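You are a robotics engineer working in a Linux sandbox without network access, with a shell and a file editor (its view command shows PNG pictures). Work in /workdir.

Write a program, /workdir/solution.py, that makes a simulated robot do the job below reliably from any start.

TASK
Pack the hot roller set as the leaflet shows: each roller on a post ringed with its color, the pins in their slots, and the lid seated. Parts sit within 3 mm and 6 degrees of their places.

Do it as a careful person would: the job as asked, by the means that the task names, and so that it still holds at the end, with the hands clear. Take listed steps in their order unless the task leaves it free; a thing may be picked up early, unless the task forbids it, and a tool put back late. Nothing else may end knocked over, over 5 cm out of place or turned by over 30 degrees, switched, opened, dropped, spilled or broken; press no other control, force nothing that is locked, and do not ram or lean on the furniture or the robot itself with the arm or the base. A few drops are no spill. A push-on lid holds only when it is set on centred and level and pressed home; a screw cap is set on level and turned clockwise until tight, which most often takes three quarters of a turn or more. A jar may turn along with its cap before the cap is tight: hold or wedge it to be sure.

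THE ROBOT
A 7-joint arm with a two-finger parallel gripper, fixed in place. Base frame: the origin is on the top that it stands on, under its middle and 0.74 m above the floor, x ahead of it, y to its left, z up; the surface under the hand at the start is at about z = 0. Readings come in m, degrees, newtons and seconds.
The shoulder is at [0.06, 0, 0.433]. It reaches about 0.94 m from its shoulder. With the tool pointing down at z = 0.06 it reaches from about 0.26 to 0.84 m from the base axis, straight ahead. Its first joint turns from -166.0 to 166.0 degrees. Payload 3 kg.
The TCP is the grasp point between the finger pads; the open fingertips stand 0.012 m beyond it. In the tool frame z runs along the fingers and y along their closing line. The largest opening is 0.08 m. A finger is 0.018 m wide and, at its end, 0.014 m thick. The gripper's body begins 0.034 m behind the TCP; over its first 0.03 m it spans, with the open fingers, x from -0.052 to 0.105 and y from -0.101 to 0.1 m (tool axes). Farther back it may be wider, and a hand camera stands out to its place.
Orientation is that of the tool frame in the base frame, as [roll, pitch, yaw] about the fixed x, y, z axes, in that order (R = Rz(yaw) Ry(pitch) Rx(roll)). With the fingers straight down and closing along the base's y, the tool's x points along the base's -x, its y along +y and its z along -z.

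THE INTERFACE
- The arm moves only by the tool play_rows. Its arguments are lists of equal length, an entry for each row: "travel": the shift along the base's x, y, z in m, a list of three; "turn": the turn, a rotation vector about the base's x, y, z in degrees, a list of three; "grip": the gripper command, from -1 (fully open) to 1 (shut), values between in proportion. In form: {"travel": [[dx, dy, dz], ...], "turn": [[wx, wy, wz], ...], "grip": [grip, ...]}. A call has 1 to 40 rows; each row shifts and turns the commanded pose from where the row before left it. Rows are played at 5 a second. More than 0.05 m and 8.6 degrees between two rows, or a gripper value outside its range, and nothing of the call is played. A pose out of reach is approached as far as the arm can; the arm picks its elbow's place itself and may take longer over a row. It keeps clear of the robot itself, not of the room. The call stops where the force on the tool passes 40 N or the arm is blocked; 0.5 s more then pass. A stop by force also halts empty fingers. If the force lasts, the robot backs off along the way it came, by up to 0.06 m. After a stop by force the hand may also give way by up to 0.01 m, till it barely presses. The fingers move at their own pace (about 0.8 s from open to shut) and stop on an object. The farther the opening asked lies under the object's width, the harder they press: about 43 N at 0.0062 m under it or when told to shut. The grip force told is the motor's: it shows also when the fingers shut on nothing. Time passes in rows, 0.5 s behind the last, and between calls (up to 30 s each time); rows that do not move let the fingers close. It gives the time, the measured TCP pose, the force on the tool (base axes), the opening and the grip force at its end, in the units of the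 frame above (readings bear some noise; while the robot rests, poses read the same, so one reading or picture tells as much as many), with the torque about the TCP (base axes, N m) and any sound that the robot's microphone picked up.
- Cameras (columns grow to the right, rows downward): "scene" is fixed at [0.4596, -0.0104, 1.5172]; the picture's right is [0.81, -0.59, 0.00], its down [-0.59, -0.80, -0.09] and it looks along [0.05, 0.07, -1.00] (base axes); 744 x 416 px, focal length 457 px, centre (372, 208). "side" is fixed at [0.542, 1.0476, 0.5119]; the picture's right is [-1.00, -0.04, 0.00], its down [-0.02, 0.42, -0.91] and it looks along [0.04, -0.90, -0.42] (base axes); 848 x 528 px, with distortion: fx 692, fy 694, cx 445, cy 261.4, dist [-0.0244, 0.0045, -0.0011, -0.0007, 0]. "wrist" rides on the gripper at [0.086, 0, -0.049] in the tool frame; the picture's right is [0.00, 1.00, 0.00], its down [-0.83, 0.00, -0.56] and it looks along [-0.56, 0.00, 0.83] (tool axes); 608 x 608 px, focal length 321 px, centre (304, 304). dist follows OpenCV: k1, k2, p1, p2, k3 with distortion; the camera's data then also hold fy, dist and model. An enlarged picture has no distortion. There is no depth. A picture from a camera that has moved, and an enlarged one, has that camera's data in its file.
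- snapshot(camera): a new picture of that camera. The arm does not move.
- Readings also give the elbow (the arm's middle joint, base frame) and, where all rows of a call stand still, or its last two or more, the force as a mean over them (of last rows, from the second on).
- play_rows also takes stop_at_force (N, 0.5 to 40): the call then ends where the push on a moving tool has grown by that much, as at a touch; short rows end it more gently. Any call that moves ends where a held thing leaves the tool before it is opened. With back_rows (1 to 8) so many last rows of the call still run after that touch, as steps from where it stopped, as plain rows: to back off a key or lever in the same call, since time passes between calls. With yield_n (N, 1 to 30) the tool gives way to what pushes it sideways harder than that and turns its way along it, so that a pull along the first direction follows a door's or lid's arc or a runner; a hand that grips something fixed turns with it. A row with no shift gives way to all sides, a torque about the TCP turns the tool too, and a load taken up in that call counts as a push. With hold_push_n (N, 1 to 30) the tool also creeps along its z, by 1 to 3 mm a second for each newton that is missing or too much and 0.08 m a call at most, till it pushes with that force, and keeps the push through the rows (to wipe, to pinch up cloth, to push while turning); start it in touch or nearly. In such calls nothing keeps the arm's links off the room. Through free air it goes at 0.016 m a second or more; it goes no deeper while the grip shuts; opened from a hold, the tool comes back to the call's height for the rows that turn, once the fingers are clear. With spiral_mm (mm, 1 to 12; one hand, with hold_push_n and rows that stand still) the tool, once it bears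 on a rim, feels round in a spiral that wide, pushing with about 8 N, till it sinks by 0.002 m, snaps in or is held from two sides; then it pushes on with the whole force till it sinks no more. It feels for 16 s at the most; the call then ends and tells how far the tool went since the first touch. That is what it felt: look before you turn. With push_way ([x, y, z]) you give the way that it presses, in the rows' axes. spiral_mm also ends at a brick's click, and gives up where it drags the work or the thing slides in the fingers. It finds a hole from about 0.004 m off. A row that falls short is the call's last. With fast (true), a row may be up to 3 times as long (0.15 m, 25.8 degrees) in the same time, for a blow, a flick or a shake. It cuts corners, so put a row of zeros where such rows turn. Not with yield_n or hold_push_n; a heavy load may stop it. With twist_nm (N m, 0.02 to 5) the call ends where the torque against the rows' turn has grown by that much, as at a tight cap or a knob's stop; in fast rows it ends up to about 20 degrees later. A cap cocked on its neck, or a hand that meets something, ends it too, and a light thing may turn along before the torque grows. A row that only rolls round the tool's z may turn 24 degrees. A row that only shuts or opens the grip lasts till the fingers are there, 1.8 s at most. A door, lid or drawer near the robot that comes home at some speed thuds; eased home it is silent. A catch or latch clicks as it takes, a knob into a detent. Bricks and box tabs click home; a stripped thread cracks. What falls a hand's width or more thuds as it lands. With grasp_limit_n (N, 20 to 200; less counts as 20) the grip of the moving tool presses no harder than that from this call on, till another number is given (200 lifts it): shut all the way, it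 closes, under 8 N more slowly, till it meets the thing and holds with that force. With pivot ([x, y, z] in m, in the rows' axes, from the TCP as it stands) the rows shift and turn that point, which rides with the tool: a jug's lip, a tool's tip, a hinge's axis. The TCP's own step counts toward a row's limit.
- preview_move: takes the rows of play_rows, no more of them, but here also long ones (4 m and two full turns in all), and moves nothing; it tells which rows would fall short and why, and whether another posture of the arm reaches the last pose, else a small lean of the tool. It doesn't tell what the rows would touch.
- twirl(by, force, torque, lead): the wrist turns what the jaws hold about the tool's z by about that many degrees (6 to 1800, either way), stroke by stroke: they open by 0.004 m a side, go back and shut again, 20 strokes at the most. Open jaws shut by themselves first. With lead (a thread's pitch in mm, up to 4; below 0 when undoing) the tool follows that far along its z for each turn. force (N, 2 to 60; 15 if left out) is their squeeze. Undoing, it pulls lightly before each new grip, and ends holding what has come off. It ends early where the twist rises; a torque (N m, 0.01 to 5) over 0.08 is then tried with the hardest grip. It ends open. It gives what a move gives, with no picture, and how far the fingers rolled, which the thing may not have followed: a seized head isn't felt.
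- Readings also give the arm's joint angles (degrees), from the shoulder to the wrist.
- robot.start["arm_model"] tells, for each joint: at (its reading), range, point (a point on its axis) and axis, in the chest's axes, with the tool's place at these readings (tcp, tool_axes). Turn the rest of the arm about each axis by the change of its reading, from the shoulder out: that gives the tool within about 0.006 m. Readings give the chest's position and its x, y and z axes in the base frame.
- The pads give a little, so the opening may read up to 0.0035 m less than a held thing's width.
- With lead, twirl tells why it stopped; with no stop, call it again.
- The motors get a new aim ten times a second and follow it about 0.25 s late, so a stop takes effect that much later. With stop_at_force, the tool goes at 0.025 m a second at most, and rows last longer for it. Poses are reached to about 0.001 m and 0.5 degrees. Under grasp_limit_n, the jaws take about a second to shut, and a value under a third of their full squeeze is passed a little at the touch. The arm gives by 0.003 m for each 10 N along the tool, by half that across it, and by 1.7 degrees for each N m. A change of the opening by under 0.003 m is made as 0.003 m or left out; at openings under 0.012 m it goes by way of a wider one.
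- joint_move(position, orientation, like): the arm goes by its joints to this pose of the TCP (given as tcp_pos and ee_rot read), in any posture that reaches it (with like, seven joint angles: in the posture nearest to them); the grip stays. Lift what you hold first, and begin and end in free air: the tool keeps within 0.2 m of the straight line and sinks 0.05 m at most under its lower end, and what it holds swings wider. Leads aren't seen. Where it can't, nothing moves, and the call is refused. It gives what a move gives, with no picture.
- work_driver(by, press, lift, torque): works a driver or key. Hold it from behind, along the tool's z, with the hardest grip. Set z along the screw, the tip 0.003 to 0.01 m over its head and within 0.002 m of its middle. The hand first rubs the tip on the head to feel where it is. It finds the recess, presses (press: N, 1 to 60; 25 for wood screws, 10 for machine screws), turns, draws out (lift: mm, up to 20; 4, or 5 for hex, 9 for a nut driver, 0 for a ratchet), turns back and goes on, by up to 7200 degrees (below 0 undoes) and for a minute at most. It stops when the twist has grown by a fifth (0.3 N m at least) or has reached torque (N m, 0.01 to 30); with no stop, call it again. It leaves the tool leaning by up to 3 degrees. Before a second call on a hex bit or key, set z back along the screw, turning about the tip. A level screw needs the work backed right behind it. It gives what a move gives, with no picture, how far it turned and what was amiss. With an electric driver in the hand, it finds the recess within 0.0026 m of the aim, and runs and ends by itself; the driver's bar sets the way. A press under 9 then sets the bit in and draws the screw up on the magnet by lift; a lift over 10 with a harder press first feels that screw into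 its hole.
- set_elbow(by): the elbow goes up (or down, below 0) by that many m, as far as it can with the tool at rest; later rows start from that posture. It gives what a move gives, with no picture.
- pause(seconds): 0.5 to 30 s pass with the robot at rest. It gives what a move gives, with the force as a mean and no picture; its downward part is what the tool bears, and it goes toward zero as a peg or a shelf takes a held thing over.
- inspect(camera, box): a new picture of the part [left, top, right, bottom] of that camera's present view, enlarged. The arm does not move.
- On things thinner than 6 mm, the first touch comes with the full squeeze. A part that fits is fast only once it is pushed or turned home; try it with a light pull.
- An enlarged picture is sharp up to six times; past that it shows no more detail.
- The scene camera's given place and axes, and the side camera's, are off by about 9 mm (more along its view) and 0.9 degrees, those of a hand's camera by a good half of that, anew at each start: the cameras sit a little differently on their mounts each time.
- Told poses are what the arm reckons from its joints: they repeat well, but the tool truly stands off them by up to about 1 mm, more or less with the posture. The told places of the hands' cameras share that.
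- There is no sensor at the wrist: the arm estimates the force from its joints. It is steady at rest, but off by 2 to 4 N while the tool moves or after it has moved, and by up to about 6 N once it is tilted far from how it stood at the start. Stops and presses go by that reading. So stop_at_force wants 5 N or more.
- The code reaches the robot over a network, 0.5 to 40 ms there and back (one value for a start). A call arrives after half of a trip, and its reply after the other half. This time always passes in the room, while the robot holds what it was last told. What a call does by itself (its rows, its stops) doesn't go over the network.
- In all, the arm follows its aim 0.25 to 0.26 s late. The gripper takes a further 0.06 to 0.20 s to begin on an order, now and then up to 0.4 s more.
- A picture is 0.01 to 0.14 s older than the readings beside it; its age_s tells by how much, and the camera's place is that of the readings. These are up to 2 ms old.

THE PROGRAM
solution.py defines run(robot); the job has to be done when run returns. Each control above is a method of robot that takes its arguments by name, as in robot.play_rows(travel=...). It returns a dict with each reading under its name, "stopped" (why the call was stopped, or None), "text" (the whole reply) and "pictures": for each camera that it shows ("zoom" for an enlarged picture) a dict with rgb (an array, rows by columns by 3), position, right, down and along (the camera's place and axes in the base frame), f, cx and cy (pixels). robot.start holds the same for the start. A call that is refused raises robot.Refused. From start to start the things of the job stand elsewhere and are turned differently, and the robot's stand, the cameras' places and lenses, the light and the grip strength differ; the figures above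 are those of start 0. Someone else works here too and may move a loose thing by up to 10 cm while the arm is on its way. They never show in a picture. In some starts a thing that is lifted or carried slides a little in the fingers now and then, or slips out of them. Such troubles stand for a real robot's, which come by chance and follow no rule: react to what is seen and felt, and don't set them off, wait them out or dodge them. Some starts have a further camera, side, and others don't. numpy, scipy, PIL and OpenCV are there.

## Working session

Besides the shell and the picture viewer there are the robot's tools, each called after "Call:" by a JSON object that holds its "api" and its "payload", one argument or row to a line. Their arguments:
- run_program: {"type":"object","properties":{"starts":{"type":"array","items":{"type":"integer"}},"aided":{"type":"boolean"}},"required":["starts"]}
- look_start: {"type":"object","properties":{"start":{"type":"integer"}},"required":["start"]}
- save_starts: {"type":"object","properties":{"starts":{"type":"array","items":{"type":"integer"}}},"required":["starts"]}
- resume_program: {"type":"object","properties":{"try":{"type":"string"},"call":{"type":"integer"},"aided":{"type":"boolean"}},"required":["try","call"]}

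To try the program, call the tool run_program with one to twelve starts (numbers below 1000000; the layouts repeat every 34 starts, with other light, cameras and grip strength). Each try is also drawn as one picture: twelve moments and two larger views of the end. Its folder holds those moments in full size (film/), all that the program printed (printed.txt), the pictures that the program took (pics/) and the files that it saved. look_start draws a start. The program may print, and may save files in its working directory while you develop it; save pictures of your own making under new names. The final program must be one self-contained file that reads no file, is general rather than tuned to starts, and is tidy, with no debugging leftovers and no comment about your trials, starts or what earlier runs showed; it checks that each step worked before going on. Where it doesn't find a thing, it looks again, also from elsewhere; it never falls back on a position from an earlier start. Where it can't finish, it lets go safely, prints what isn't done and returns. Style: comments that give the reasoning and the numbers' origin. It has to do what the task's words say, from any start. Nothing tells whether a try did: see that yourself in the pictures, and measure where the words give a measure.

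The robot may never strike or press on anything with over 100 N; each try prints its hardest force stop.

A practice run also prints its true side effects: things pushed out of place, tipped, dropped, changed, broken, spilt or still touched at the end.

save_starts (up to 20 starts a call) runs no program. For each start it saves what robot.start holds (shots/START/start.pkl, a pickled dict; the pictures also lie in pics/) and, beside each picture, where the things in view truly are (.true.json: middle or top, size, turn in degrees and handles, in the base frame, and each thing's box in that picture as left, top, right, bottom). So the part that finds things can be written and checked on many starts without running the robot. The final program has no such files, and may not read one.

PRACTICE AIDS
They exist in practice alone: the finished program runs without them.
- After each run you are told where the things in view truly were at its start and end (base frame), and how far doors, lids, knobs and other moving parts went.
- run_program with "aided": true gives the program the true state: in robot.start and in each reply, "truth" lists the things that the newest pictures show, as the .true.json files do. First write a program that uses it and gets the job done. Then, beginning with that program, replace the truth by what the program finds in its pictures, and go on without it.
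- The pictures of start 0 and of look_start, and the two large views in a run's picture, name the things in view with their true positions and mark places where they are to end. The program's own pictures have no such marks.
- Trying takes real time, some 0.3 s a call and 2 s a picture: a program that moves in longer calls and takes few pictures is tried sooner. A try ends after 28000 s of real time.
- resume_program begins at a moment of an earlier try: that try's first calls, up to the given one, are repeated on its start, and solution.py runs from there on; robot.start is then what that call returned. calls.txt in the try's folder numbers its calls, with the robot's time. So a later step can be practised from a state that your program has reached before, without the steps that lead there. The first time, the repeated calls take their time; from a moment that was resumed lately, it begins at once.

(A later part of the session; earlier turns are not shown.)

```bash
cd /workdir; cat peel.py
```

```text
def run(robot):
    arm = Arm(robot); down = arm.hand
    def tell(tag):
        r = arm.reading
        print('  ', tag, np.round(r['tcp_pos'], 4), 'gap', r['finger_gap'], 'F', r['wrist_force'], r.get('stopped'))
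    def preload():
        arm.creep(raised(down, -0.006), 10, 0.001); tell('pressed'); arm.set_gap(0.046); tell('open')
    def slide():
        arm.set_gap(0.046)
        for k, y in enumerate((0.002, -0.002)):
            arm.creep(raised(down, -0.007 * (k + 1)) @ pose((0, y, 0)), 20, 0.001); tell('slid')
    def zigzag():
        arm.set_gap(0.046)
        arm.creep(raised(down, -0.006), 20, 0.001); tell('slid'); arm.set_gap(0.05)
        arm.creep(raised(down, -0.012), 20, 0.001); tell('slid')
    for way in WAYS:
        locals()[way]()
        arm.move(raised(down, 0.03)); arm.set_gap(0)
        print(way, 'STUCK' if arm.gap > 0.002 else 'free')
        if arm.gap < 0.002: break
        arm.creep(down)
```

```bash
cd /workdir && ls runs/065_start232/film | head -30; tail -5 runs/065_start232/calls.txt; cat runs/065_start232/printed.txt; echo; cat runs/065_start240/printed.txt; echo; sed -n 60,135p runs/065_start240/calls.txt | cut -c1-170
```

```text
00_0s.png
01_27s.png
02_58s.png
03_85s.png
04_114s.png
05_150s.png
06_197s.png
07_248s.png
08_312s.png
09_395s.png
10_523s.png
11_615s.png
399 611.5 s snapshot
400 611.6 s preview_move
401 613.8 s play_rows
402 613.8 s snapshot
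403 614.8 s play_rows
Setback: the lid slipped out of the fingers.
Done: all rollers and pins are packed and the lid is seated.

Setback: the jumbo roller came up with the open fingers.
Setback: the jumbo roller came up with the open fingers.
Setback: the jumbo roller came up with the open fingers.
Setback: the jumbo roller came up with the open fingers.
Setback: the jumbo roller came up with the open fingers.
Setback: the jumbo roller came up with the open fingers.
Setback: no grip leaves room for the large roller.
Setback: no grip leaves room for the large roller.
Setback: no grip leaves room for the large roller.
Setback: no grip leaves room for the large roller.
Setback: no grip leaves room for the large roller.
Setback: no grip leaves room for the large roller.
Setback: no grip leaves room for the large roller.
Setback: no grip leaves room for the large roller.
Setback: no grip leaves room for the large roller.
Setback: no grip leaves room for the large roller.
Setback: no grip leaves room for the large roller.
Setback: no grip leaves room for the large roller.
Not done; still to be packed: 1 x large roller, 2 x small roller, 5 x pin, 1 x lid.

60 82.1 s preview_move
61 82.1 s preview_move
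62 83.4 s play_rows
63 83.4 s preview_move
64 87.8 s play_rows
65 87.8 s snapshot
66 88.7 s play_rows
67 89.7 s play_rows
68 95.6 s play_rows
69 97.0 s play_rows
70 99.0 s play_rows
71 99.9 s play_rows
72 99.9 s preview_move
73 105.2 s play_rows
74 105.2 s snapshot
75 106.2 s play_rows
76 110.6 s play_rows
77 111.3 s play_rows
78 112.2 s play_rows
79 113.5 s play_rows
80 115.1 s play_rows
81 115.1 s preview_move
82 116.0 s play_rows
83 116.0 s snapshot
84 117.0 s play_rows
85 121.5 s play_rows
86 122.3 s play_rows
87 123.2 s play_rows
88 124.2 s play_rows
89 125.1 s play_rows
90 126.1 s play_rows
91 127.0 s play_rows
92 128.3 s play_rows
93 129.7 s play_rows
94 129.7 s preview_move
95 130.6 s play_rows
96 130.6 s snapshot
97 131.6 s play_rows
98 136.1 s play_rows
99 136.8 s play_rows
100 138.2 s play_rows
101 139.5 s play_rows
102 140.5 s play_rows
103 141.4 s play_rows
104 142.3 s play_rows
105 143.7 s play_rows
106 145.1 s play_rows
107 145.1 s preview_move
108 146.0 s play_rows
109 146.0 s snapshot
110 147.0 s play_rows
111 151.4 s play_rows
112 152.1 s play_rows
113 153.5 s play_rows
114 154.8 s play_rows
115 155.9 s play_rows
116 157.2 s play_rows
117 157.9 s play_rows
118 159.2 s play_rows
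119 160.6 s play_rows
120 160.7 s preview_move
121 161.6 s play_rows
122 161.6 s snapshot
123 162.5 s play_rows
124 167.1 s play_rows
125 167.8 s play_rows
126 169.6 s play_rows
127 170.9 s play_rows
128 172.0 s play_rows
129 173.1 s play_rows
130 174.1 s play_rows
131 175.4 s play_rows
132 176.8 s play_rows
133 176.8 s preview_move
134 177.7 s play_rows
135 177.7 s snapshot
```

```bash
cd /workdir && cat src/d_motion.py
```

```text
# ---------------------------------------------------------------------------------------------
# Where the hand can go

HOVER = 0.06             # above a grip: the camera sees the part there, clear of the fingertips
CRUISE = 0.12            # nothing loose is higher than 0.111, so hand and load travel above this
INNER = 0.33             # at this radius the hand can turn freely beside the arm's foot
WRIST_TURN = (-105, 195)                     # hand's yaw less its bearing: joint 7, with a margin
TOUCH = 10               # N: well over the force reading's drift of 2 to 4 N


def wrist_joints(hand):
    """The places of joints 7 and 6, and how far joint 7 is turned."""
    up = hand[:3, 2]
    top = hand[:3, 3] + WRIST_HEIGHT * up
    across = (SHOULDER - top) - (SHOULDER - top) @ up * up
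    across /= np.linalg.norm(across) + 1e-9
    turn = np.degrees(np.arctan2(across @ hand[:3, 1], -across @ hand[:3, 0]))
    return top, top + WRIST_OFFSET * across, (turn + 135) % 360 - 135


def wrist_turn(hand):
    """The hand's yaw less its bearing, counted without a jump inside the range of joint 7."""
    joint = wrist_joints(hand)[2]            # the two differ when the hand leans
    return joint + (angles(hand)[0] - polar(hand[:3, 3])[1] - joint + 180) % 360 - 180


def perch(bearing):
    """A pose above the leaflet's top, with every joint well within its range."""
    return pose(cartesian(0.45, bearing, 0.38), bearing)


def backed_off(hand, distance):
    """As nearly straight above as the hand can go while its pads stay in their planes."""
    up = (0, 0, 1) - hand[2, 1] * hand[:3, 1]
    return pose(distance * up / np.linalg.norm(up)) @ hand


def arm_line(hand):
    """Joint 7, joint 6, the forearm's end and the raised elbow; None if out of reach."""
    top, wrist, turn = wrist_joints(hand)
    span = np.linalg.norm(wrist - SHOULDER)
    # Joint 4 folds the arm to a span of 0.2125; asked for less, the arm turns its wrist over.
    if not (0.215 < span < UPPER_ARM + FOREARM - 0.0015 and WRIST_TURN[0] <= turn <= WRIST_TURN[1]):
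        return None
    line = (wrist - SHOULDER) / span
    along = (UPPER_ARM ** 2 - FOREARM ** 2 + span ** 2) / (2 * span)
    rise = np.array([0, 0, 1]) - line[2] * line
    rise *= np.sqrt(UPPER_ARM ** 2 - along ** 2) / np.linalg.norm(rise)
    left = np.cross(wrist - top, hand[:3, 2]) / WRIST_OFFSET
    return top, wrist, wrist + FOREARM_BEND * left, SHOULDER + along * line + rise


def wrist_bend(hand):
    """Joint 6, which ends at -33. Joint 5's axis is 12 degrees off the line of the forearm."""
    top, wrist, _, elbow = arm_line(hand)
    back = (elbow - wrist) / FOREARM
    return np.degrees(np.arctan2(back @ (wrist - top) / WRIST_OFFSET, back @ hand[:3, 2])) - 12


class Bulk:
    """The room that the hand takes up at some opening, and the part of a plan if it carries one."""

    def __init__(self, gap, carried=None):
        self.groups = [(np.eye(4), np.array(finger_boxes(gap) + list(HAND_BODY), float))]
        if carried is not None:
            points = solid(carried.kind)
            self.groups.append((carried.held, np.stack([points.min(0), points.max(0)], 1)[None]))

    def lowest(self, hand):
        return min((apply(hand @ frame, boxes.mean(2))[:, 2]
                    - np.ptp(boxes, axis=2) / 2 @ np.abs((hand @ frame)[2, :3])).min()
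                   for frame, boxes in self.groups)

    def lifted(self, hand, floor):
        """The pose straight above at which nothing hangs lower than floor."""
        return raised(hand, max(0, floor - self.lowest(hand)))

    def distance(self, hand, points):
        """From the nearest of these points, up to 0.03."""
        room = 0.03
        for frame, boxes in self.groups:
            spots = local(hand @ frame, points)
            near = (spots > boxes[..., 0].min(0) - room) & (spots < boxes[..., 1].max(0) + room)
            room = box_distance(boxes, spots[near.all(1)]).min(initial=room)
        return room

    def clearance(self, hand, obstacles):
        """The least room round hand, load and forearm, up to 0.03; -1 if out of reach."""
        line = arm_line(hand)
        if line is None:
            return -1.0
        lowest = self.lowest(hand)
        room = min(lowest, self.distance(hand, obstacles[obstacles[:, 2] > lowest - 0.03]))
        links = np.vstack([np.linspace(*line[:2], 3), np.linspace(*line[2:], 10)])
        underside = links[:, 2].min() - LINK_RADIUS
        high = obstacles[obstacles[:, 2] > underside - 0.03]
        high = high[polar(high.T)[0] > 0.2]  # the arm keeps its links clear of its own foot
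        return min(room, underside, cdist(links, high).min(initial=1) - LINK_RADIUS)


def leg(start, goal):
    """Poses from start to goal, a row apart, on a straight line that bends round the arm's foot.

    A straight line between two places on the table can't meet a wall, as an arc could.
    """
    def coordinates(hand):
        return np.array([*polar(hand[:3, 3]), hand[2, 3], wrist_turn(hand), *angles(hand)[1:]])

    first, last = coordinates(start), coordinates(goal)
    share = np.linspace(0, 1, 200)
    radius, bearing, z, turn, tilt, roll = (first + np.outer(share, last - first)).T
    sweep = np.radians(np.clip(abs(last[1] - first[1]), 0.01, 170))
    chord = first[0] * last[0] * np.sin(sweep) / (first[0] * np.sin(share * sweep)
                                                  + last[0] * np.sin((1 - share) * sweep))
    radius = np.maximum(chord, np.interp(share, (0, 1), np.minimum((first[0], last[0]), INNER)))
    places = cartesian(radius, bearing, z).T
    turns = np.c_[bearing + turn, tilt, roll]
    # A row may be 0.05 m and 8.6 degrees long; these steps stay well under that.
    effort = np.maximum(np.linalg.norm(np.diff(places, axis=0), axis=1) / 0.035,
                        np.abs(np.diff(turns, axis=0)).sum(1) / 7.5) + 1e-9
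    effort = np.append(0, np.cumsum(effort))
    stations = np.linspace(0, effort[-1], int(effort[-1]) + 2)[1:]
    rows = np.stack([np.interp(stations, effort, column) for column in np.c_[places, turns].T], 1)
    return [pose(row[:3], *row[3:]) for row in rows]


def routes(start, goal, bulk, obstacles):
    """Ways from start to goal with room for the hand and its load, the most direct first.

    Each rises straight up, crosses over at some height and radius, and comes straight down.
    """
    def crossing(hand, height, outer, upright):
        via = bulk.lifted(pose(hand[:3, 3], angles(hand)[0]) if upright else hand, height)
        radius, bearing = polar(via[:3, 3])
        via[:3, 3] = cartesian(np.clip(radius, INNER * (outer < 1), outer), bearing, via[2, 3])
        return via

    def risen(hand, floor):                  # beside its foot the arm can't fold far enough
        tops = (bulk.lifted(hand, level) for level in np.linspace(floor, 0, 13))
        return next((top for top in tops if arm_line(top) is not None), hand)

    def through(*stops):
        return [hand for a, b in zip(stops, stops[1:]) if not np.allclose(a, b, atol=1e-5)
                for hand in leg(a, b)]

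    if apart(start, goal) < 0.02 and turned(start, goal) < 12:
        yield leg(start, goal)
    # A steep hand may have no room to rise, or have to right itself on the way.
    for floor, upright in itertools.product((CRUISE, 0), (False, True)):
        first, last = risen(start, floor), risen(goal, floor)
        ends = min(bulk.clearance(hand, obstacles) for hand in (first, last))
        needed = np.clip(ends - 0.003, -0.002, 0.012)
        for rise, outer in itertools.product((0.015, 0.06, 0.11, 0.17), (1, 0.65, 0.5, INNER)):
            across = through(first, crossing(start, CRUISE + rise, outer, upright),
                             crossing(goal, CRUISE + rise, outer, upright), last)
            if all(bulk.clearance(hand, obstacles) >= needed for hand in across):
                yield through(start, first) + across + through(last, goal) + [goal]


class Setback(Exception):
    """A step went wrong in a way that another look and another try may mend."""


class Arm:
    """The robot's controls, in poses of the hand."""

    SQUEEZE = 30         # N: firm for parts of a few grams, and shuts the jaws gently

    def __init__(self, robot):
        self.robot, self.reading = robot, robot.start
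        self.grip = 1 - 2 * min(self.gap / MAX_GAP, 1)
        self.wary = False                    # after a bump or near a wall: slow, stopped by touch

    @property
    def hand(self):
        frame = pose(self.reading['tcp_pos'], *self.reading['ee_rot'][::-1])
        frame[:3, :3] = frame[:3, :3] @ TOOL_TO_HAND
        return frame

    @property
    def gap(self):
        return self.reading['finger_gap']

    def rows(self, path):
        steps = list(zip([self.hand] + path, path))
        turns = Rotation.from_matrix([b[:3, :3] @ a[:3, :3].T for a, b in steps])
        return {'travel': [(b[:3, 3] - a[:3, 3]).tolist() for a, b in steps],
                'turn': turns.as_rotvec(degrees=True).tolist(), 'grip': [self.grip] * len(steps)}

    def can_follow(self, path):
        outline = path[::-1][::len(path) // 39 + 1][::-1]
        try:
            return 'would fall short' not in self.robot.preview_move(**self.rows(outline))
        except self.robot.Refused:           # longer than a preview may be
            return False

    def follow(self, path, force=None, **options):
        """Plays a path, and a row at rest so that the readings settle; gives why it stopped.

        With a force to stop at, the arm goes slowly.
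        """
        limit = {'stop_at_force': force or 2 * TOUCH} if force or self.wary else {}
        rows = self.rows(path + path[-1:])
        for first in range(0, len(path) + 1, 40):
            piece = {name: values[first:first + 40] for name, values in rows.items()}
            self.reading = self.robot.play_rows(**piece, **limit, **options)
            if self.reading['stopped']:
                return self.reading['stopped']
        return None

    def move(self, goal, force=None):
        return self.follow(leg(self.hand, goal), force)

    def creep(self, goal, force=TOUCH, row=0.002, **options):
        """Goes straight toward what may be hard: a stop takes over a row, at 3 to 7 N a mm."""
        back = (self.hand - goal)[:3, 3]
        shares = np.linspace(1, 0, int(np.linalg.norm(back) / row) + 2)[1:]
        return self.follow([pose(back * share) @ goal for share in shares], force, **options)

    def drag(self, way):
        """Slides the hand along while it bears down with 5 N, a little over the reading's drift.

        A hard thing that is rubbed over the table can catch with a jolt, so a row is only 1 mm.
        """
        self.creep(pose(way) @ self.hand, 1.5 * TOUCH, 0.001, hold_push_n=5, push_way=[0, 0, -1])

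    def set_gap(self, gap):
        self.grip = 1 - 2 * min(gap / MAX_GAP, 1)
        self.reading = self.robot.play_rows(travel=[[0, 0, 0]], turn=[[0, 0, 0]], grip=[self.grip],
                                            grasp_limit_n=self.SQUEEZE)

    def wait(self, seconds):
        self.reading = self.robot.pause(seconds=seconds)

    @property
    def twisted(self):
        """Rows let the joints drift: joint 3 swings the elbow out, joint 5 turns the wrist over."""
        return (np.abs(self.reading['joint angles'])[[2, 4]] > (60, 90)).any()

    def untwist(self, bearing):
        """Goes by the joints to a posture with the elbow up and the wrist straight."""
        self.reading = self.robot.joint_move(
            position=perch(bearing)[:3, 3].tolist(), orientation=[180, 0, bearing - 180],
            like=[bearing, -12, 0, 140, 0, 52, 0])

    def raise_elbow(self):
        """The elbow sags sideways on long swings; the reach is reckoned with it up."""
        line = arm_line(self.hand)
        sag = 0 if line is None else float(line[-1][2] - self.reading['elbow'][2])
        if sag > 0.012:
            self.reading = self.robot.set_elbow(by=sag)
```

```bash
cd /workdir && cat src/e_plan.py
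```

```text
# ---------------------------------------------------------------------------------------------
# Choosing grips

@dataclass(eq=False)
class Grasp:
    grip: np.ndarray     # the hand's pose in the part's frame
    width: float
    cost: float          # weighed against millimetres of clearance
    slack: float = 0.008                     # how much wider than the part the fingers come down

    @property
    def approach_gap(self):
        return min(self.width + self.slack, MAX_GAP)

    @property
    def view_gap(self):                      # wide enough to show a pin's neighbours
        return max(self.approach_gap, 0.056)

    @property
    def release_gap(self):                   # under 0.012 the jaws would open wider first
        return max(self.width + 0.006, 0.0125)


TILTS = (0, 10, -10, 20, -20, 30, -30, 40, -40, 50)      # about the closing line: pads stay flat


def tip_depth(tilt):
    """How far the fingertips' lowest corner lies under the TCP."""
    return 0.012 * np.cos(np.radians(tilt)) + 0.009 * abs(np.sin(np.radians(tilt)))


def top_grasps(kind):
    """Ways to hold a part from its top."""
    found = []
    for tilt in TILTS:
        if kind == 'lid':
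            # The fingertips stay 5 mm over the lid's top, across the handle or end to end. A grip
            # off the middle wins a few millimetres of reach.
            x, z = 0.005 * np.sin(np.radians(tilt)), LID[2][1] + 0.005 + tip_depth(tilt)
            holds = [(x + shift, z, 0, 0.016, abs(shift) * 333) for shift in (0, 0.015, -0.015)]
            holds += [(x, z, 90, 0.068, 3), (x + 0.004 * np.sign(tilt), z, 90, 0.068, 6)]
        elif kind == 'pin':
            # Across the head, which sets a leaning pin straight; end to end it would swivel.
            holds = [(0, PIN_HEIGHT + rise, 0, 0.006, 1000 * rise) for rise in (0, 0.003)]
        else:
            holds = [(0, ROLLER_HEIGHT - depth, 0, 2 * ROLLER_RADIUS[kind], cost)
                     for depth, cost in ((0.012, 0), (0.004, 2))]
        found += [Grasp(pose(yaw=yaw) @ pose((x, 0, z), 0, tilt), width, cost + abs(tilt) / 5)
                  for x, z, yaw, width, cost in holds]
    if kind == 'lid':                        # the lid is wide enough to meet a leaning hand
        top = box_surface(LID, 0.01)
        found = [grasp for grasp in found if Bulk(grasp.width).distance(grasp.grip, top) > 0.0015]
    return found


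def side_grasps(kind):
    """Ways to hold a roller or pin that lies on the table, the fingertips 1.5 mm or more above it.

    A hand that leans by 45 degrees toward the part's top can set it upright by leaning as far the
    other way. The other grips serve to lay it down again, better turned or more in the open.
    """
    found, dearer = [], 2000 if kind == 'pin' else 600       # the lowest grip is the firmest
    for tilt in (0, 15, -25, 30, 45):
        low = tip_depth(tilt) + 0.0015
        if kind == 'pin':                    # only the fingertips' lowest corner reaches its head
            corner = apply(pose(tilt=tilt), (0.009 * np.sign(tilt), 0, -0.012))[0]
            # On top of something, its lean is unsure: 2 mm higher up, they still get half of it.
            holds = [(0.054 - side * corner, z, 90 - 90 * side, 0.023)
                     for side in (-1, 1) for z in (low, low + 0.002)]
        else:                                # raised by 8 mm, the pads still reach past its axis
            radius = ROLLER_RADIUS[kind]
            holds = [(spot, max(radius, low), yaw, 2 * radius)
                     for spot in (0.058, 0.05, 0.031, 0.004) for yaw in (0, 180)]
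            holds += [(0.031, radius + 0.008, yaw, 2 * radius) for yaw in (0, 180)]
            # End to end. On the heater's deck, the highest of these clears the packed rollers.
            holds += [(0.031, max(z, low), yaw, ROLLER_HEIGHT)
                      for yaw in (90, -90) for z in (radius, radius + 0.008, 0.031)]
        found += [Grasp(np.linalg.inv(lying(kind)) @ pose((spot - 0.031, 0, z), yaw, tilt), width,
                        abs(tilt) / 15 + 100 * abs(spot - 0.045) + dearer * (z - low), 0.012)
                  for spot, z, yaw, width in holds]
    return found


def grasps(part):
    return top_grasps(part.kind) + (side_grasps(part.kind)
                                    if part.askew and part.kind != 'lid' else [])


def symmetries(kind):
    return [pose(yaw=yaw) for yaw in range(0, 360, 15 if kind in ROLLER_RADIUS else 180)]


def leanings(frame, angle):
    """A pin's pose, upright and leaning either way in the play of its slot."""
    pivot = pose((0, 0, 0.008))
    return [frame @ pivot @ pose(roll=lean) @ np.linalg.inv(pivot) for lean in (0, angle, -angle)]


def around(obstacles, frame):
    """Those that the hand or the forearm could meet while the hand is at frame."""
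    return obstacles[np.linalg.norm(obstacles[:, :2] - frame[:2, 3], axis=1) < 0.45]


def straddling(hand, part):
    """The hand's pose shifted so that its fingers come down on both sides of a part as it is."""
    return hand @ pose((0, local(hand, middle(part.kind, part.frame))[1], 0))


# ---------------------------------------------------------------------------------------------
# Choosing the next move

# How far a part is into its seat when it is home. Two fifths of that are enough to guide it, so a
# roller or a pin may be let go early where the hand has no room. A pin always is: the fingers then
# stay above its neighbours.
ENGAGEMENT = {'pin': 0.023, **dict.fromkeys(ROLLER_RADIUS, POST_TOP - DECK[2][1])}
DROPS = {kind: np.linspace(0, 0.6 * depth, 5) for kind, depth in ENGAGEMENT.items()}
DROPS.update(pin=DROPS['pin'][-1:], lid=(0,))
# How far the play of a slot lets a pin lean, and the hand with it: in the rack, and in the heater
# while it is less than half-way in. That wins reach and room near the arm's foot.
RACK_PLAY, SEAT_PLAY = 6, 8


@dataclass
class Plan:
    part: Part
    seat: int                                # None: the part is only moved, for a better grip
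    grasp: Grasp
    pick: np.ndarray                         # poses of the hand
    place: np.ndarray
    drop: float
    merit: float

    @property
    def kind(self):
        return self.part.kind

    @property
    def held(self):
        """The part's pose in the hand's frame."""
        return np.linalg.inv(self.grasp.grip)

    @property
    def draws_rack(self):
        return self.seat is None and self.kind == 'pin' and not self.part.askew

    @property
    def rakes(self):
        return self.grasp.width == 0


class Planner:
    def __init__(self, world, arm):
        self.world, self.arm = world, arm
        self.table = []                      # (view, where it shows the bare table)
        self.mishaps = []                    # poses of the hand in plans that went wrong
        self.verdicts = {}                   # the robot's answers on poses of the hand
        self.drawn_from = []                 # where the rack stood each time that it was slid

    def options(self, frames, kind, grasp, room, drops=(0,)):
        """(merit, hand pose, drop) for each way to hold a part at one of these poses, best first.

        drop is how far above its pose the part has to be let go for the hand to keep clear, and
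        room(hand, drop) gives the clearance then. Merit is counted in millimetres of clearance.
        """
        options = []
        for frame, turn in itertools.product(frames, symmetries(kind)):
            hand = frame @ turn @ grasp.grip
            # The hand comes from above: it leans by 70 degrees at most, and by 35 along its pads.
            if hand[2, 2] < 0.34 or abs(hand[2, 1]) > 0.57 or arm_line(hand) is None:
                continue
            mishaps = sum(apart(hand, old) < 0.015 and turned(hand, old) < 8
                          for old in self.mishaps)
            if mishaps > 3:                  # so that the roundabout ways get their turn
                continue
            price = (5 * mishaps + 2 * (frame is not frames[0]) + 10 * abs(hand[2, 1])
                     + abs(wrist_turn(hand) - 20) / 100 + 4 * (wrist_bend(hand) < -28))
            for drop in drops:
                clearance = room(hand, drop)
                if clearance > 0.001:
                    options.append((1000 * min(clearance, 0.008) - 300 * (drop - drops[0]) - price,
                                    hand, drop))
                if clearance > 0.006:
                    break
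        return sorted(options, key=lambda option: -option[0])

    def picks(self, part, choices, shift=(0, 0, 0)):
        """The options of each grasp for taking a part up, from its place or shifted from there."""
        world, frames, company = self.world, [part.frame], [part]
        if part in world.racked():           # the fingers will be threaded in between the pins
            frames, company = leanings(world.slot(part), RACK_PLAY), world.racked()
        frames = [pose(shift) @ frame for frame in frames]
        part = Part(part.kind, pose(shift) @ part.frame)
        obstacles = around(world.obstacles(but=company), part.frame)

        def options(grasp):
            high, low = Bulk(grasp.view_gap), Bulk(grasp.approach_gap)

            def room(hand, _):
                stops = [hand, straddling(hand, part)] if len(frames) > 1 else [hand]
                return min([high.clearance(backed_off(hand, HOVER), obstacles)]
                           + [low.clearance(stop, obstacles) for stop in stops])
            return self.options(frames, part.kind, grasp, room)
        return {grasp: options(grasp) for grasp in choices}

    def places(self, part, frames, choices, drops=(0,)):
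        """The options of each grasp for putting a part down at one of these poses."""
        world, kind = self.world, part.kind
        # Packed pins are loose in their slots: the fingers only have to miss them while shut.
        pins = [seat for seat in world.filled if SEATS[seat][0] == kind == 'pin']
        loose = np.vstack([np.empty((0, 3))] + [apply(world.seat(i), packed(kind)) for i in pins])
        firm = around(world.obstacles(but=pins + ([part] if part.askew else [])), frames[0])
        # A part on the heater has to pass over its neighbours.
        foot = apply(frames[0], solid(kind))[:, 2].min()
        rise = max(HOVER, CRUISE - foot) if foot > 0.02 else HOVER

        def options(grasp):
            opened, shut = Bulk(grasp.release_gap), Bulk(grasp.width)

            def room(hand, drop):
                if shut.distance(raised(hand, drop), loose) < 0.001:
                    return 0
                return min(opened.clearance(raised(hand, z), firm) for z in (rise, drop))
            return self.options(frames, kind, grasp, room, drops)
        return {grasp: options(grasp) for grasp in choices}

    @staticmethod
    def combine(part, seat, picks, places):
        """Plans that take a part up and put it down with one and the same grip."""
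        return [Plan(part, seat, grasp, pick, place, drop, up + down - grasp.cost)
                for grasp in places for up, pick, _ in picks[grasp][:3]
                for down, place, drop in places[grasp][:3]]

    def reaches(self, hand):
        key = hand.round(4).tobytes()
        if key not in self.verdicts:
            high = raised(hand, HOVER)
            outside = high.copy()
            outside[:3, 3] = cartesian(0.45, polar(hand[:3, 3])[1], 0.25)
            self.verdicts[key] = self.arm.can_follow(
                leg(self.arm.hand, outside) + leg(outside, high) + leg(high, hand))
        return self.verdicts[key]

    def has_way(self, plan):
        """A steep hand may be within the joints' ranges at both ends of a way, but not between."""
        over, laden = backed_off(plan.pick, HOVER), Bulk(plan.grasp.width, plan)
        trips = [(perch(polar(over[:3, 3])[1]), over, Bulk(plan.grasp.view_gap))]
        if not plan.rakes:
            trips.append((over, laden.lifted(plan.place, CRUISE), laden))
        return all(any(routes(*trip, self.world.obstacles(but=[plan.part]))) for trip in trips)

    def best(self, plans):
        """The best plan that the robot's own preview passes, or None."""
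        for plan in sorted(plans, key=lambda plan: -plan.merit)[:60]:
            if (self.reaches(plan.pick) and self.reaches(raised(plan.place, plan.drop))
                    and (not plan.part.askew or self.has_way(plan))):
                return plan
        return None

    def is_bare(self, centre, radius):
        """Whether the survey saw the bare table all round a place."""
        ring = centre * (1, 1, 0) + circle(radius, 0)
        bare = [view.sample(image * view.clear, ring) for view, image in self.table]
        return np.max(bare, 0).mean() > 0.9

    def free_spots(self, part, taken):
        """Bare places at an easy radius where a part can be set down, the nearest first."""
        obstacles = np.vstack([self.world.obstacles(but=[part]), *taken])
        obstacles = obstacles[obstacles[:, 2] < 0.15]
        # A lying part needs room for a leaning hand as well.
        size = LID[0][1] if part.kind == 'lid' else 0.07 if part.askew else 0.02
        spots = [pose(cartesian(radius, bearing, 0)) for bearing in range(-90, 91, 6)
                 for radius in np.arange(0.4 if part.askew else 0.32, 0.66, 0.04)]
        spots.sort(key=lambda spot: (self.world.is_afield(spot[:2, 3]), apart(spot, part.frame)))
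        for spot in spots:
            if (np.linalg.norm(obstacles[:, :2] - spot[:2, 3], axis=1).min() > size + 0.035
                    and self.is_bare(spot[:3, 3], size + 0.03) and apart(spot, part.frame) > 0.05):
                yield spot

    def regrip(self, part, picks, taken=()):
        """A plan to set a part down in the open, clear of taken points: upright, if it can be."""
        kind = part.kind
        picks = {grasp: options for grasp, options in picks.items() if options}
        spots = list(itertools.islice(self.free_spots(part, taken), 0, 24, 3)) if picks else []
        frames = [spot @ pose(yaw=angles(part.frame)[0]) for spot in spots if kind != 'pin']
        if part.askew and kind != 'lid':
            # The hand will lean toward the part's top. It needs room for that, and it can't lean
            # away from the arm's base.
            steep = [grasp for grasp in side_grasps(kind) if grasp.grip[2, 2] > 0.7]
            frames += sorted((spot @ pose(yaw=polar(spot[:3, 3])[1] + turn) @ lying(kind)
                              for spot in spots for turn in (160, 90)),
                             key=lambda at: not any(self.picks(Part(kind, at), steep).values()))
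        plans = (self.best(self.combine(part, None, picks, self.places(part, [frame], picks)))
                 for frame in frames)
        return next(filter(None, plans), None)

    def make_room(self, hemmed):
        """A plan to move a roller or the lid that keeps the hand off a part, or None."""
        world, loose, centre = self.world, self.world.loose, middle(hemmed.kind, hemmed.frame)
        gaps = {part: cdist(apply(part.frame, solid(part.kind))[:, :2], [centre[:2]]).min()
                for part in loose if part is not hemmed and part.kind != 'pin'}
        # The hand's body stands out by 0.1 on both sides of the fingers.
        near = [part for part in sorted(gaps, key=gaps.get) if gaps[part] < 0.12]
        needed = [centre + circle(radius, 0) for radius in (0.04, 0.08, 0.12)]
        world.loose = [part for part in loose if part not in near]
        would_help = near and self.choose_among([hemmed])
        world.loose = loose
        plans = (self.regrip(part, self.picks(part, grasps(part)), needed) for part in near)
        return next(filter(None, plans), None) if would_help else None

    def aside(self, plan):
        """A plan to stand a roller that doesn't go onto its post in the open, or None.

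        In a leaning hand it may have swivelled into line with the fingers. Held half-way between
        the two attitudes, it leans too little to fall over, whichever of them it has.
        """
        if plan.seat is None or plan.kind not in ROLLER_RADIUS:
            return None
        grip = plan.grasp.grip
        halfway = Grasp(grip @ pose(tilt=-angles(grip)[1] / 2), plan.grasp.width, 0)
        return self.regrip(Part(plan.kind, plan.part.frame), {halfway: [(0, plan.pick, 0)]})

    def draw(self, hemmed):
        """A plan to slide the rack a little, by one of its pins, so that another one gets room."""
        world, choices = self.world, top_grasps('pin')
        if world.rack is None or len(self.drawn_from) > 2:
            return None
        pins, home = world.racked(), (self.drawn_from + [world.rack])[0]
        others = world.obstacles(but=pins + ['rack'])
        ends = [hemmed, max(pins, key=lambda pin: apart(pin.frame, hemmed.frame))]

        def merit(shift):                    # of the pin that is then worst off
            return min(max((options[0][0] - grasp.cost for grasp, options
                            in self.picks(pin, choices, shift).items() if options), default=-99)
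                       for pin in ends) - 100 * np.linalg.norm(shift)

        def drawn(pick, shift):
            # Pulled off its middle, the rack lags by the 7 degrees of play that a pin's legs have
            # in their slot; the hand leads by as much.
            lever = np.cross(world.rack[:3, 3] - pick[:3, 3], shift)[2] / 0.03 ** 2
            return pose(shift) @ swivelled(pick, 7 * np.clip(lever, -1, 1))

        # The rack has to stay well within 5 cm of where it stood.
        shifts = [shift for radius in (0.015, 0.03) for shift in circle(radius, 0, 12)
                  if apart(pose(shift) @ world.rack, home) < 0.041
                  and box_distance(RACK, local(pose(shift) @ world.rack, others)).min() > 0.008]
        shifts = sorted([np.zeros(3)] + shifts, key=merit, reverse=True)
        for shift in itertools.takewhile(np.any, shifts):
            plan = self.best([
                Plan(pin, None, grasp, pick, drawn(pick, shift), 0,
                     room - grasp.cost - 50 * apart(pin.frame, world.rack))
                for pin in pins for grasp, options in self.picks(pin, choices).items()
                for room, pick, _ in options
                if Bulk(grasp.approach_gap).clearance(drawn(pick, shift), others) > 0.004])
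            if plan is not None:
                return plan
        return None

    def rake(self, pin):
        """A plan to drag a fallen pin into the open with the shut fingertips on its head, or None.

        One that stands on its edge is only pulled over, by a little more than its head's width.
        """
        head, flat = apply(pin.frame, body('pin')), abs(pin.frame[2, 1]) > 0.9
        top = np.append(head.mean(0)[:2], head[:, 2].max())
        if top[2] > 0.03:                    # not on the table
            return None
        shut, obstacles = Bulk(0), self.world.obstacles(but=[pin])
        face = pin.frame[:3, 1] * (1, 1, 0)
        ways = circle(1, 0, 48) if flat else np.outer((1, -1), face / np.linalg.norm(face))
        lengths = np.arange(0.02, 0.31, 0.02) if flat else (0.025,)

        @functools.cache
        def worth(*shift):                   # in millimetres, of free room up to the hand's span
            free = min(cdist([top + shift], obstacles).min(), 0.12)
            usable = flat and any(self.picks(pin, side_grasps('pin'), shift).values())
            return 1000 * free + 100 * usable - 50 * np.linalg.norm(shift)

        def pulls(hand, way):
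            shifts = itertools.takewhile(
                lambda shift: shut.clearance(pose(shift) @ hand, obstacles) > 0.002,
                np.outer(lengths, way))
            return [shift for shift in shifts if not flat or (
                worth(*shift) > worth(0, 0, 0) + 5 and self.is_bare(top + shift, 0.015))]

        def room(hand, _):                   # a leaning fingertip may catch an edge on the way down
            heights = np.linspace(0, HOVER, 13)
            return min(shut.clearance(raised(hand, z), obstacles) for z in heights)

        # The fingertips' lowest edge goes onto a flat head, their middle onto an edge.
        presses = [Grasp(pose(tilt=tilt) @ pose((-0.009 * np.sign(tilt) * flat, 0, 0.012)), 0,
                         abs(tilt) / 10) for tilt in (0, 15, -15, 30, -30)]
        frames = [pose(top, yaw) for yaw in range(0, 180, 15)]
        starts = sorted(((merit - press.cost, press, hand) for press in presses
                         for merit, hand, _ in self.options(frames, 'pin', press, room)),
                        key=lambda start: -start[0])[:12]
        return self.best([Plan(pin, None, press, hand, pose(shift) @ hand, 0, merit + worth(*shift))
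                          for merit, press, hand in starts
                          for way in ways for shift in pulls(hand, way)])

    def spare_slot(self, pin):
        """The open slot that a steeply leaning hand reaches best once the others are full."""
        def ease(seat):
            world = copy.copy(self.world)
            world.filled = set(range(len(SEATS) - 1)) - {seat}
            places = Planner(world, self.arm).places(
                pin, leanings(world.seat(seat), SEAT_PLAY), side_grasps('pin'), DROPS['pin'])
            return sum(max(options[0][0], 0) for options in places.values() if options)
        return max(self.world.open_seats('pin'), key=ease)

    def choose_among(self, parts):
        """Room only shrinks as the heater fills, so the part or seat with the least goes first."""
        world, kind, askew, choices = self.world, parts[0].kind, parts[0].askew, grasps(parts[0])
        picks = {part: self.picks(part, choices) for part in parts}
        usable = [grasp for grasp in choices if any(picks[part][grasp] for part in parts)]
        places = {seat: self.places(parts[0], leanings(world.seat(seat), SEAT_PLAY) if kind == 'pin'
                                    else [world.seat(seat)], usable, DROPS[kind])
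                  for seat in world.open_seats(kind)}
        plans = [plan for part in parts for seat in places
                 for plan in self.combine(part, seat, picks[part], places[seat])]
        # A fallen pin can't go into every slot, so one that it can go into is filled last.
        spare = self.spare_slot(parts[0]) if kind == 'pin' and not askew else None
        groups = [(part, [plan for plan in plans if plan.part is part]) for part in parts]
        groups += [(None, [plan for plan in plans if plan.seat == seat])
                   for seat in places if seat != spare]
        for part, group in sorted(groups, key=lambda entry: max(
                (plan.merit for plan in entry[1]), default=-np.inf)):
            plan = (self.best([plan for plan in group if plan.seat != spare and plan.merit > 0])
                    or self.best(group))
            if part is not None and (askew or kind != 'pin'):
                plan = plan or self.regrip(part, picks[part])
            elif part is not None and (plan is None or plan.merit < 0):
                plan = self.draw(part) or plan
            if plan is not None:
                return plan
        return None

    def choose(self, kind):
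        """The next move toward packing a part of this kind, or None; those askew come first."""
        parts = self.world.parts(kind)
        batches = [[part] for part in parts if part.askew]
        batches.append([part for part in parts if not part.askew])
        plans = itertools.chain(map(self.choose_among, filter(None, batches)),
                                (self.rake(part) for part in parts if kind == 'pin' and part.askew),
                                map(self.make_room, parts))
        return next(filter(None, plans), None)
```

```bash
cd /workdir && cat src/a_geometry.py
```

```text
"""Packs the hot roller set in the leaflet's order: jumbo, large and small rollers, pins, lid.

Everything is found with the wrist camera. A sweep over the table gives the layout; the heater,
whose shape is known, then serves to calibrate the camera's mount. Each part is looked at again
just before it is gripped, and its seat just before it is lowered. It goes down under a force
limit and is checked in a last picture. A part that gets away is sought, measured from several
sides and taken up as it lies. Lengths are in m, angles in degrees, poses are 4 x 4 matrices.
"""
import contextlib
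import copy
import functools
import itertools
from dataclasses import dataclass

import cv2
import numpy as np
from scipy.ndimage import gaussian_filter, gaussian_filter1d
from scipy.optimize import least_squares
from scipy.spatial.distance import cdist
from scipy.spatial.transform import Rotation

# ---------------------------------------------------------------------------------------------
# The kit, as measured in close pictures from several sides. A thing's origin is the middle of
# its foot, with z up and x along its longer side.

ROLLER_RADIUS = {'jumbo': 0.020, 'large': 0.0165, 'small': 0.013}
ROLLER_HEIGHT = 0.062
DOT_RADIUS = 0.0035                          # the white dot on a roller's closed end

PIN_HEIGHT = 0.062
PIN_HEAD = ((-0.0115, 0.0115), (-0.003, 0.003), (0.046, 0.062))     # x, y and z spans
PIN_LEGS = (-0.01, 0.01)                     # x of its two wires
PIN_LEAN = 0.0045                            # a slot's play lets the head lean so far either way
PIN_IN_RACK = 0.004                          # height of a pin's tips while it stands in the rack
RACK = ((-0.02, 0.02), (-0.077, 0.077), (0.0, 0.024))
RACK_SLOTS = 0.03 * np.arange(-2, 3)         # along its y

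LID = ((-0.146, 0.146), (-0.0728, 0.0728), (0.0, 0.0805))
LID_HANDLE = ((-0.0343, 0.0343), (-0.0075, 0.0075), (0.082, 0.1003))

HEATER_BASE = ((-0.155, 0.155), (-0.08, 0.08), (0.0, 0.039))        # the lid rests on this
DECK = ((-0.141, 0.141), (-0.068, 0.068), (0.039, 0.046))         # and fits round this
PIN_BLOCK = ((0.0954, 0.1316), (-0.0582, 0.0582), (0.046, 0.072))
HEATER_BODY = (HEATER_BASE, DECK, PIN_BLOCK)
POST_TOP = 0.092
POST_TIP_RADIUS = {'jumbo': 0.0066, 'large': 0.0046, 'small': 0.0026}
# Where the parts' origins belong, in the heater's frame and in the leaflet's order.
SEATS = ([('jumbo', (-0.1098 + 0.0551 * i, 0.0321, 0.046)) for i in range(4)]
         + [('large', (-0.1138 + 0.047 * i, -0.035, 0.046)) for i in range(3)]
         + [('small', (0.0244 + 0.041 * i, -0.035, 0.046)) for i in range(2)]
         + [('pin', (0.1135, 0.024 * i, 0.049)) for i in range(-2, 3)]
         + [('lid', (0.0, 0.0, 0.039))])
KINDS = list(dict.fromkeys(kind for kind, _ in SEATS))

# An A3 sheet that leans back by 30 degrees; its x points from its foot to its back.
LEAFLET_WIDTH, LEAFLET_HEIGHT, LEAFLET_LEAN = 0.42, 0.265, np.tan(np.radians(30))

# Hue span and least saturation of each paint, once the heater's white is made neutral. The three
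# neighbouring hues lie at 280, 300 and 328 degrees.
PAINT = {'jumbo': (258, 290, 0.25), 'lid': (290, 316, 0.25), 'large': (316, 360, 0.25),
         'small': (165, 195, 0.45), 'pin': (43, 63, 0.61)}
# Sums of red, green and blue that fall off at the edge of a paint, whatever lies behind it.
CONTRAST = {'jumbo': (0.4, -1, 0.6), 'lid': (0.6, -1, 0.4), 'large': (1, -0.9, -0.1),
            'small': (-1, 0.55, 0.45), 'pin': (0.5, 0.5, -1), 'paper': (1, 0, -0.7),
            'bright': (0.33, 0.33, 0.33), 'dark': (-0.33, -0.33, -0.33)}

# ---------------------------------------------------------------------------------------------
# The robot, from its data sheet, its arm model and pictures of it. The hand's frame is the
# tool's, turned so that z points up the fingers and x the way the camera looks.

TOOL_TO_HAND = np.diag([-1.0, 1.0, -1.0])
CAMERA = (-0.086, 0.0, 0.049)
SHOULDER = np.array([0.06, 0.0, 0.433])
WRIST_HEIGHT, WRIST_OFFSET = 0.207, 0.088    # from the TCP to joint 6: up the hand, then across
UPPER_ARM, FOREARM = 0.3266, 0.3928
LINK_RADIUS, FOREARM_BEND = 0.065, 0.06      # the forearm meets the wrist from its left side
MAX_GAP = 0.08
PLATE = ((-0.20, 0.16), (-0.14, 0.23), (0.07, 0.10))                # the arm is bolted to this
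FINGER = (((-0.009, 0.009), (0.0, 0.014), (-0.012, 0.006)),         # y counts from the pad
          ((-0.010, 0.010), (0.0, 0.017), (0.006, 0.010)),
          ((-0.010, 0.010), (0.0, 0.0215), (0.010, 0.016)),
          ((-0.011, 0.011), (0.0, 0.027), (0.016, 0.034)))
HAND_BODY = (((-0.024, 0.024), (-0.102, 0.102), (0.034, 0.05)),
             ((-0.032, 0.032), (-0.102, 0.102), (0.05, 0.107)),
             ((0.0, 0.052), (-0.016, 0.016), (0.04, 0.085)),        # connector
             ((-0.114, -0.075), (-0.015, 0.015), (0.046, 0.085)),   # camera
             ((-0.10, 0.0), (-0.012, 0.012), (0.065, 0.10)),        # its bracket
             ((-0.05, 0.05), (-0.09, 0.09), (0.107, 0.15)),
             ((-0.05, 0.05), (-0.05, 0.05), (0.15, 0.28)))


# ---------------------------------------------------------------------------------------------
# Geometry

def pose(position=(0, 0, 0), yaw=0.0, tilt=0.0, roll=0.0):
    frame = np.eye(4)
    frame[:3, :3] = Rotation.from_euler('ZYX', [yaw, tilt, roll], degrees=True).as_matrix()
    frame[:3, 3] = position
    return frame


def nudge(change):
    """The pose for a shift and a rotation vector (radians), six numbers in all."""
    frame = np.eye(4)
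    frame[:3, :3] = cv2.Rodrigues(np.array(change[3:], float))[0]
    frame[:3, 3] = change[:3]
    return frame


def apply(frame, points):
    return np.asarray(points, float) @ frame[:3, :3].T + frame[:3, 3]


def local(frame, points):
    return (np.asarray(points, float) - frame[:3, 3]) @ frame[:3, :3]


def raised(frame, height):
    return pose((0, 0, height)) @ frame


def swivelled(frame, angle):
    """Turned about the vertical through its origin."""
    return pose(frame[:3, 3], angle) @ pose(-frame[:3, 3]) @ frame


def angles(frame):
    """Yaw, tilt and roll, as pose() takes them."""
    return Rotation.from_matrix(frame[:3, :3]).as_euler('ZYX', degrees=True)


def apart(a, b):
    """Distance between two poses, seen from above."""
    return np.linalg.norm(a[:2, 3] - b[:2, 3])


def turned(a, b):
    """The angle between two poses' attitudes."""
    return np.degrees(Rotation.from_matrix(a[:3, :3].T @ b[:3, :3]).magnitude())


def polar(point):
    """Distance from the arm's base axis, and bearing."""
    x, y = point[0] - SHOULDER[0], point[1] - SHOULDER[1]
    return np.hypot(x, y), np.degrees(np.arctan2(y, x))


def cartesian(radius, bearing, z):
    turn = np.radians(bearing)
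    return np.array([SHOULDER[0] + radius * np.cos(turn), SHOULDER[1] + radius * np.sin(turn), z])


def lattice(xs, ys, zs):
    return np.stack(np.meshgrid(xs, ys, zs, indexing='ij'), -1).reshape(-1, 3).astype(float)


def corners(box):
    return lattice(*box)


def box_surface(box, step):
    points = lattice(*[np.linspace(lo, hi, int((hi - lo) / step) + 2) for lo, hi in box])
    low, high = np.array(box).T
    return points[((points == low) | (points == high)).any(1)]


def circle(radius, z, count=24):
    turn = np.linspace(0, 2 * np.pi, count, endpoint=False)
    return np.c_[radius * np.cos(turn), radius * np.sin(turn), np.full(count, z)]


def box_distance(boxes, points):
    """Distance of each point from the nearest box; below zero inside it."""
    boxes = np.asarray(boxes).reshape(-1, 3, 2)
    out = np.abs(points[:, None] - boxes.mean(2)) - np.ptp(boxes, axis=2) / 2
    return (np.linalg.norm(np.maximum(out, 0), axis=2) + np.minimum(out.max(2), 0)).min(1)


def finger_boxes(gap):
    return [(x, sorted(side * (gap / 2 + np.array(y))), z)
            for x, y, z in FINGER for side in (-1, 1)]


def leaflet_points(across, heights):
    points = lattice([0], across, heights)
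    points[:, 0] = points[:, 2] * LEAFLET_LEAN
    return points


def body(kind):
    """Points whose convex hull is the painted body of a part (box edges are rounded by 2 mm)."""
    if kind in ROLLER_RADIUS:
        return np.vstack([circle(ROLLER_RADIUS[kind], z) for z in (0, ROLLER_HEIGHT)])
    box = np.array(PIN_HEAD if kind == 'pin' else LID_HANDLE)
    ball = lattice([-1, 0, 1], [-1, 0, 1], [-1, 0, 1])
    ball = 0.002 * ball / np.maximum(np.linalg.norm(ball, axis=1), 1)[:, None]
    return (corners(box + (0.002, -0.002))[:, None] + ball).reshape(-1, 3)


def standing(kind):
    """A part's pose as it stands at the origin: on the table or, for a pin, in the rack."""
    return pose((0, 0, PIN_IN_RACK if kind == 'pin' else 0))


def lying(kind):
    """The pose of a roller or pin that lies on the table at the origin, its top toward +x."""
    height = ROLLER_RADIUS.get(kind, PIN_HEAD[1][1])
    return pose((-ROLLER_HEIGHT / 2, 0, height), 0, 90) @ pose(yaw=90)


def middle(kind, frame):
    return apply(frame, body(kind).mean(0))
```

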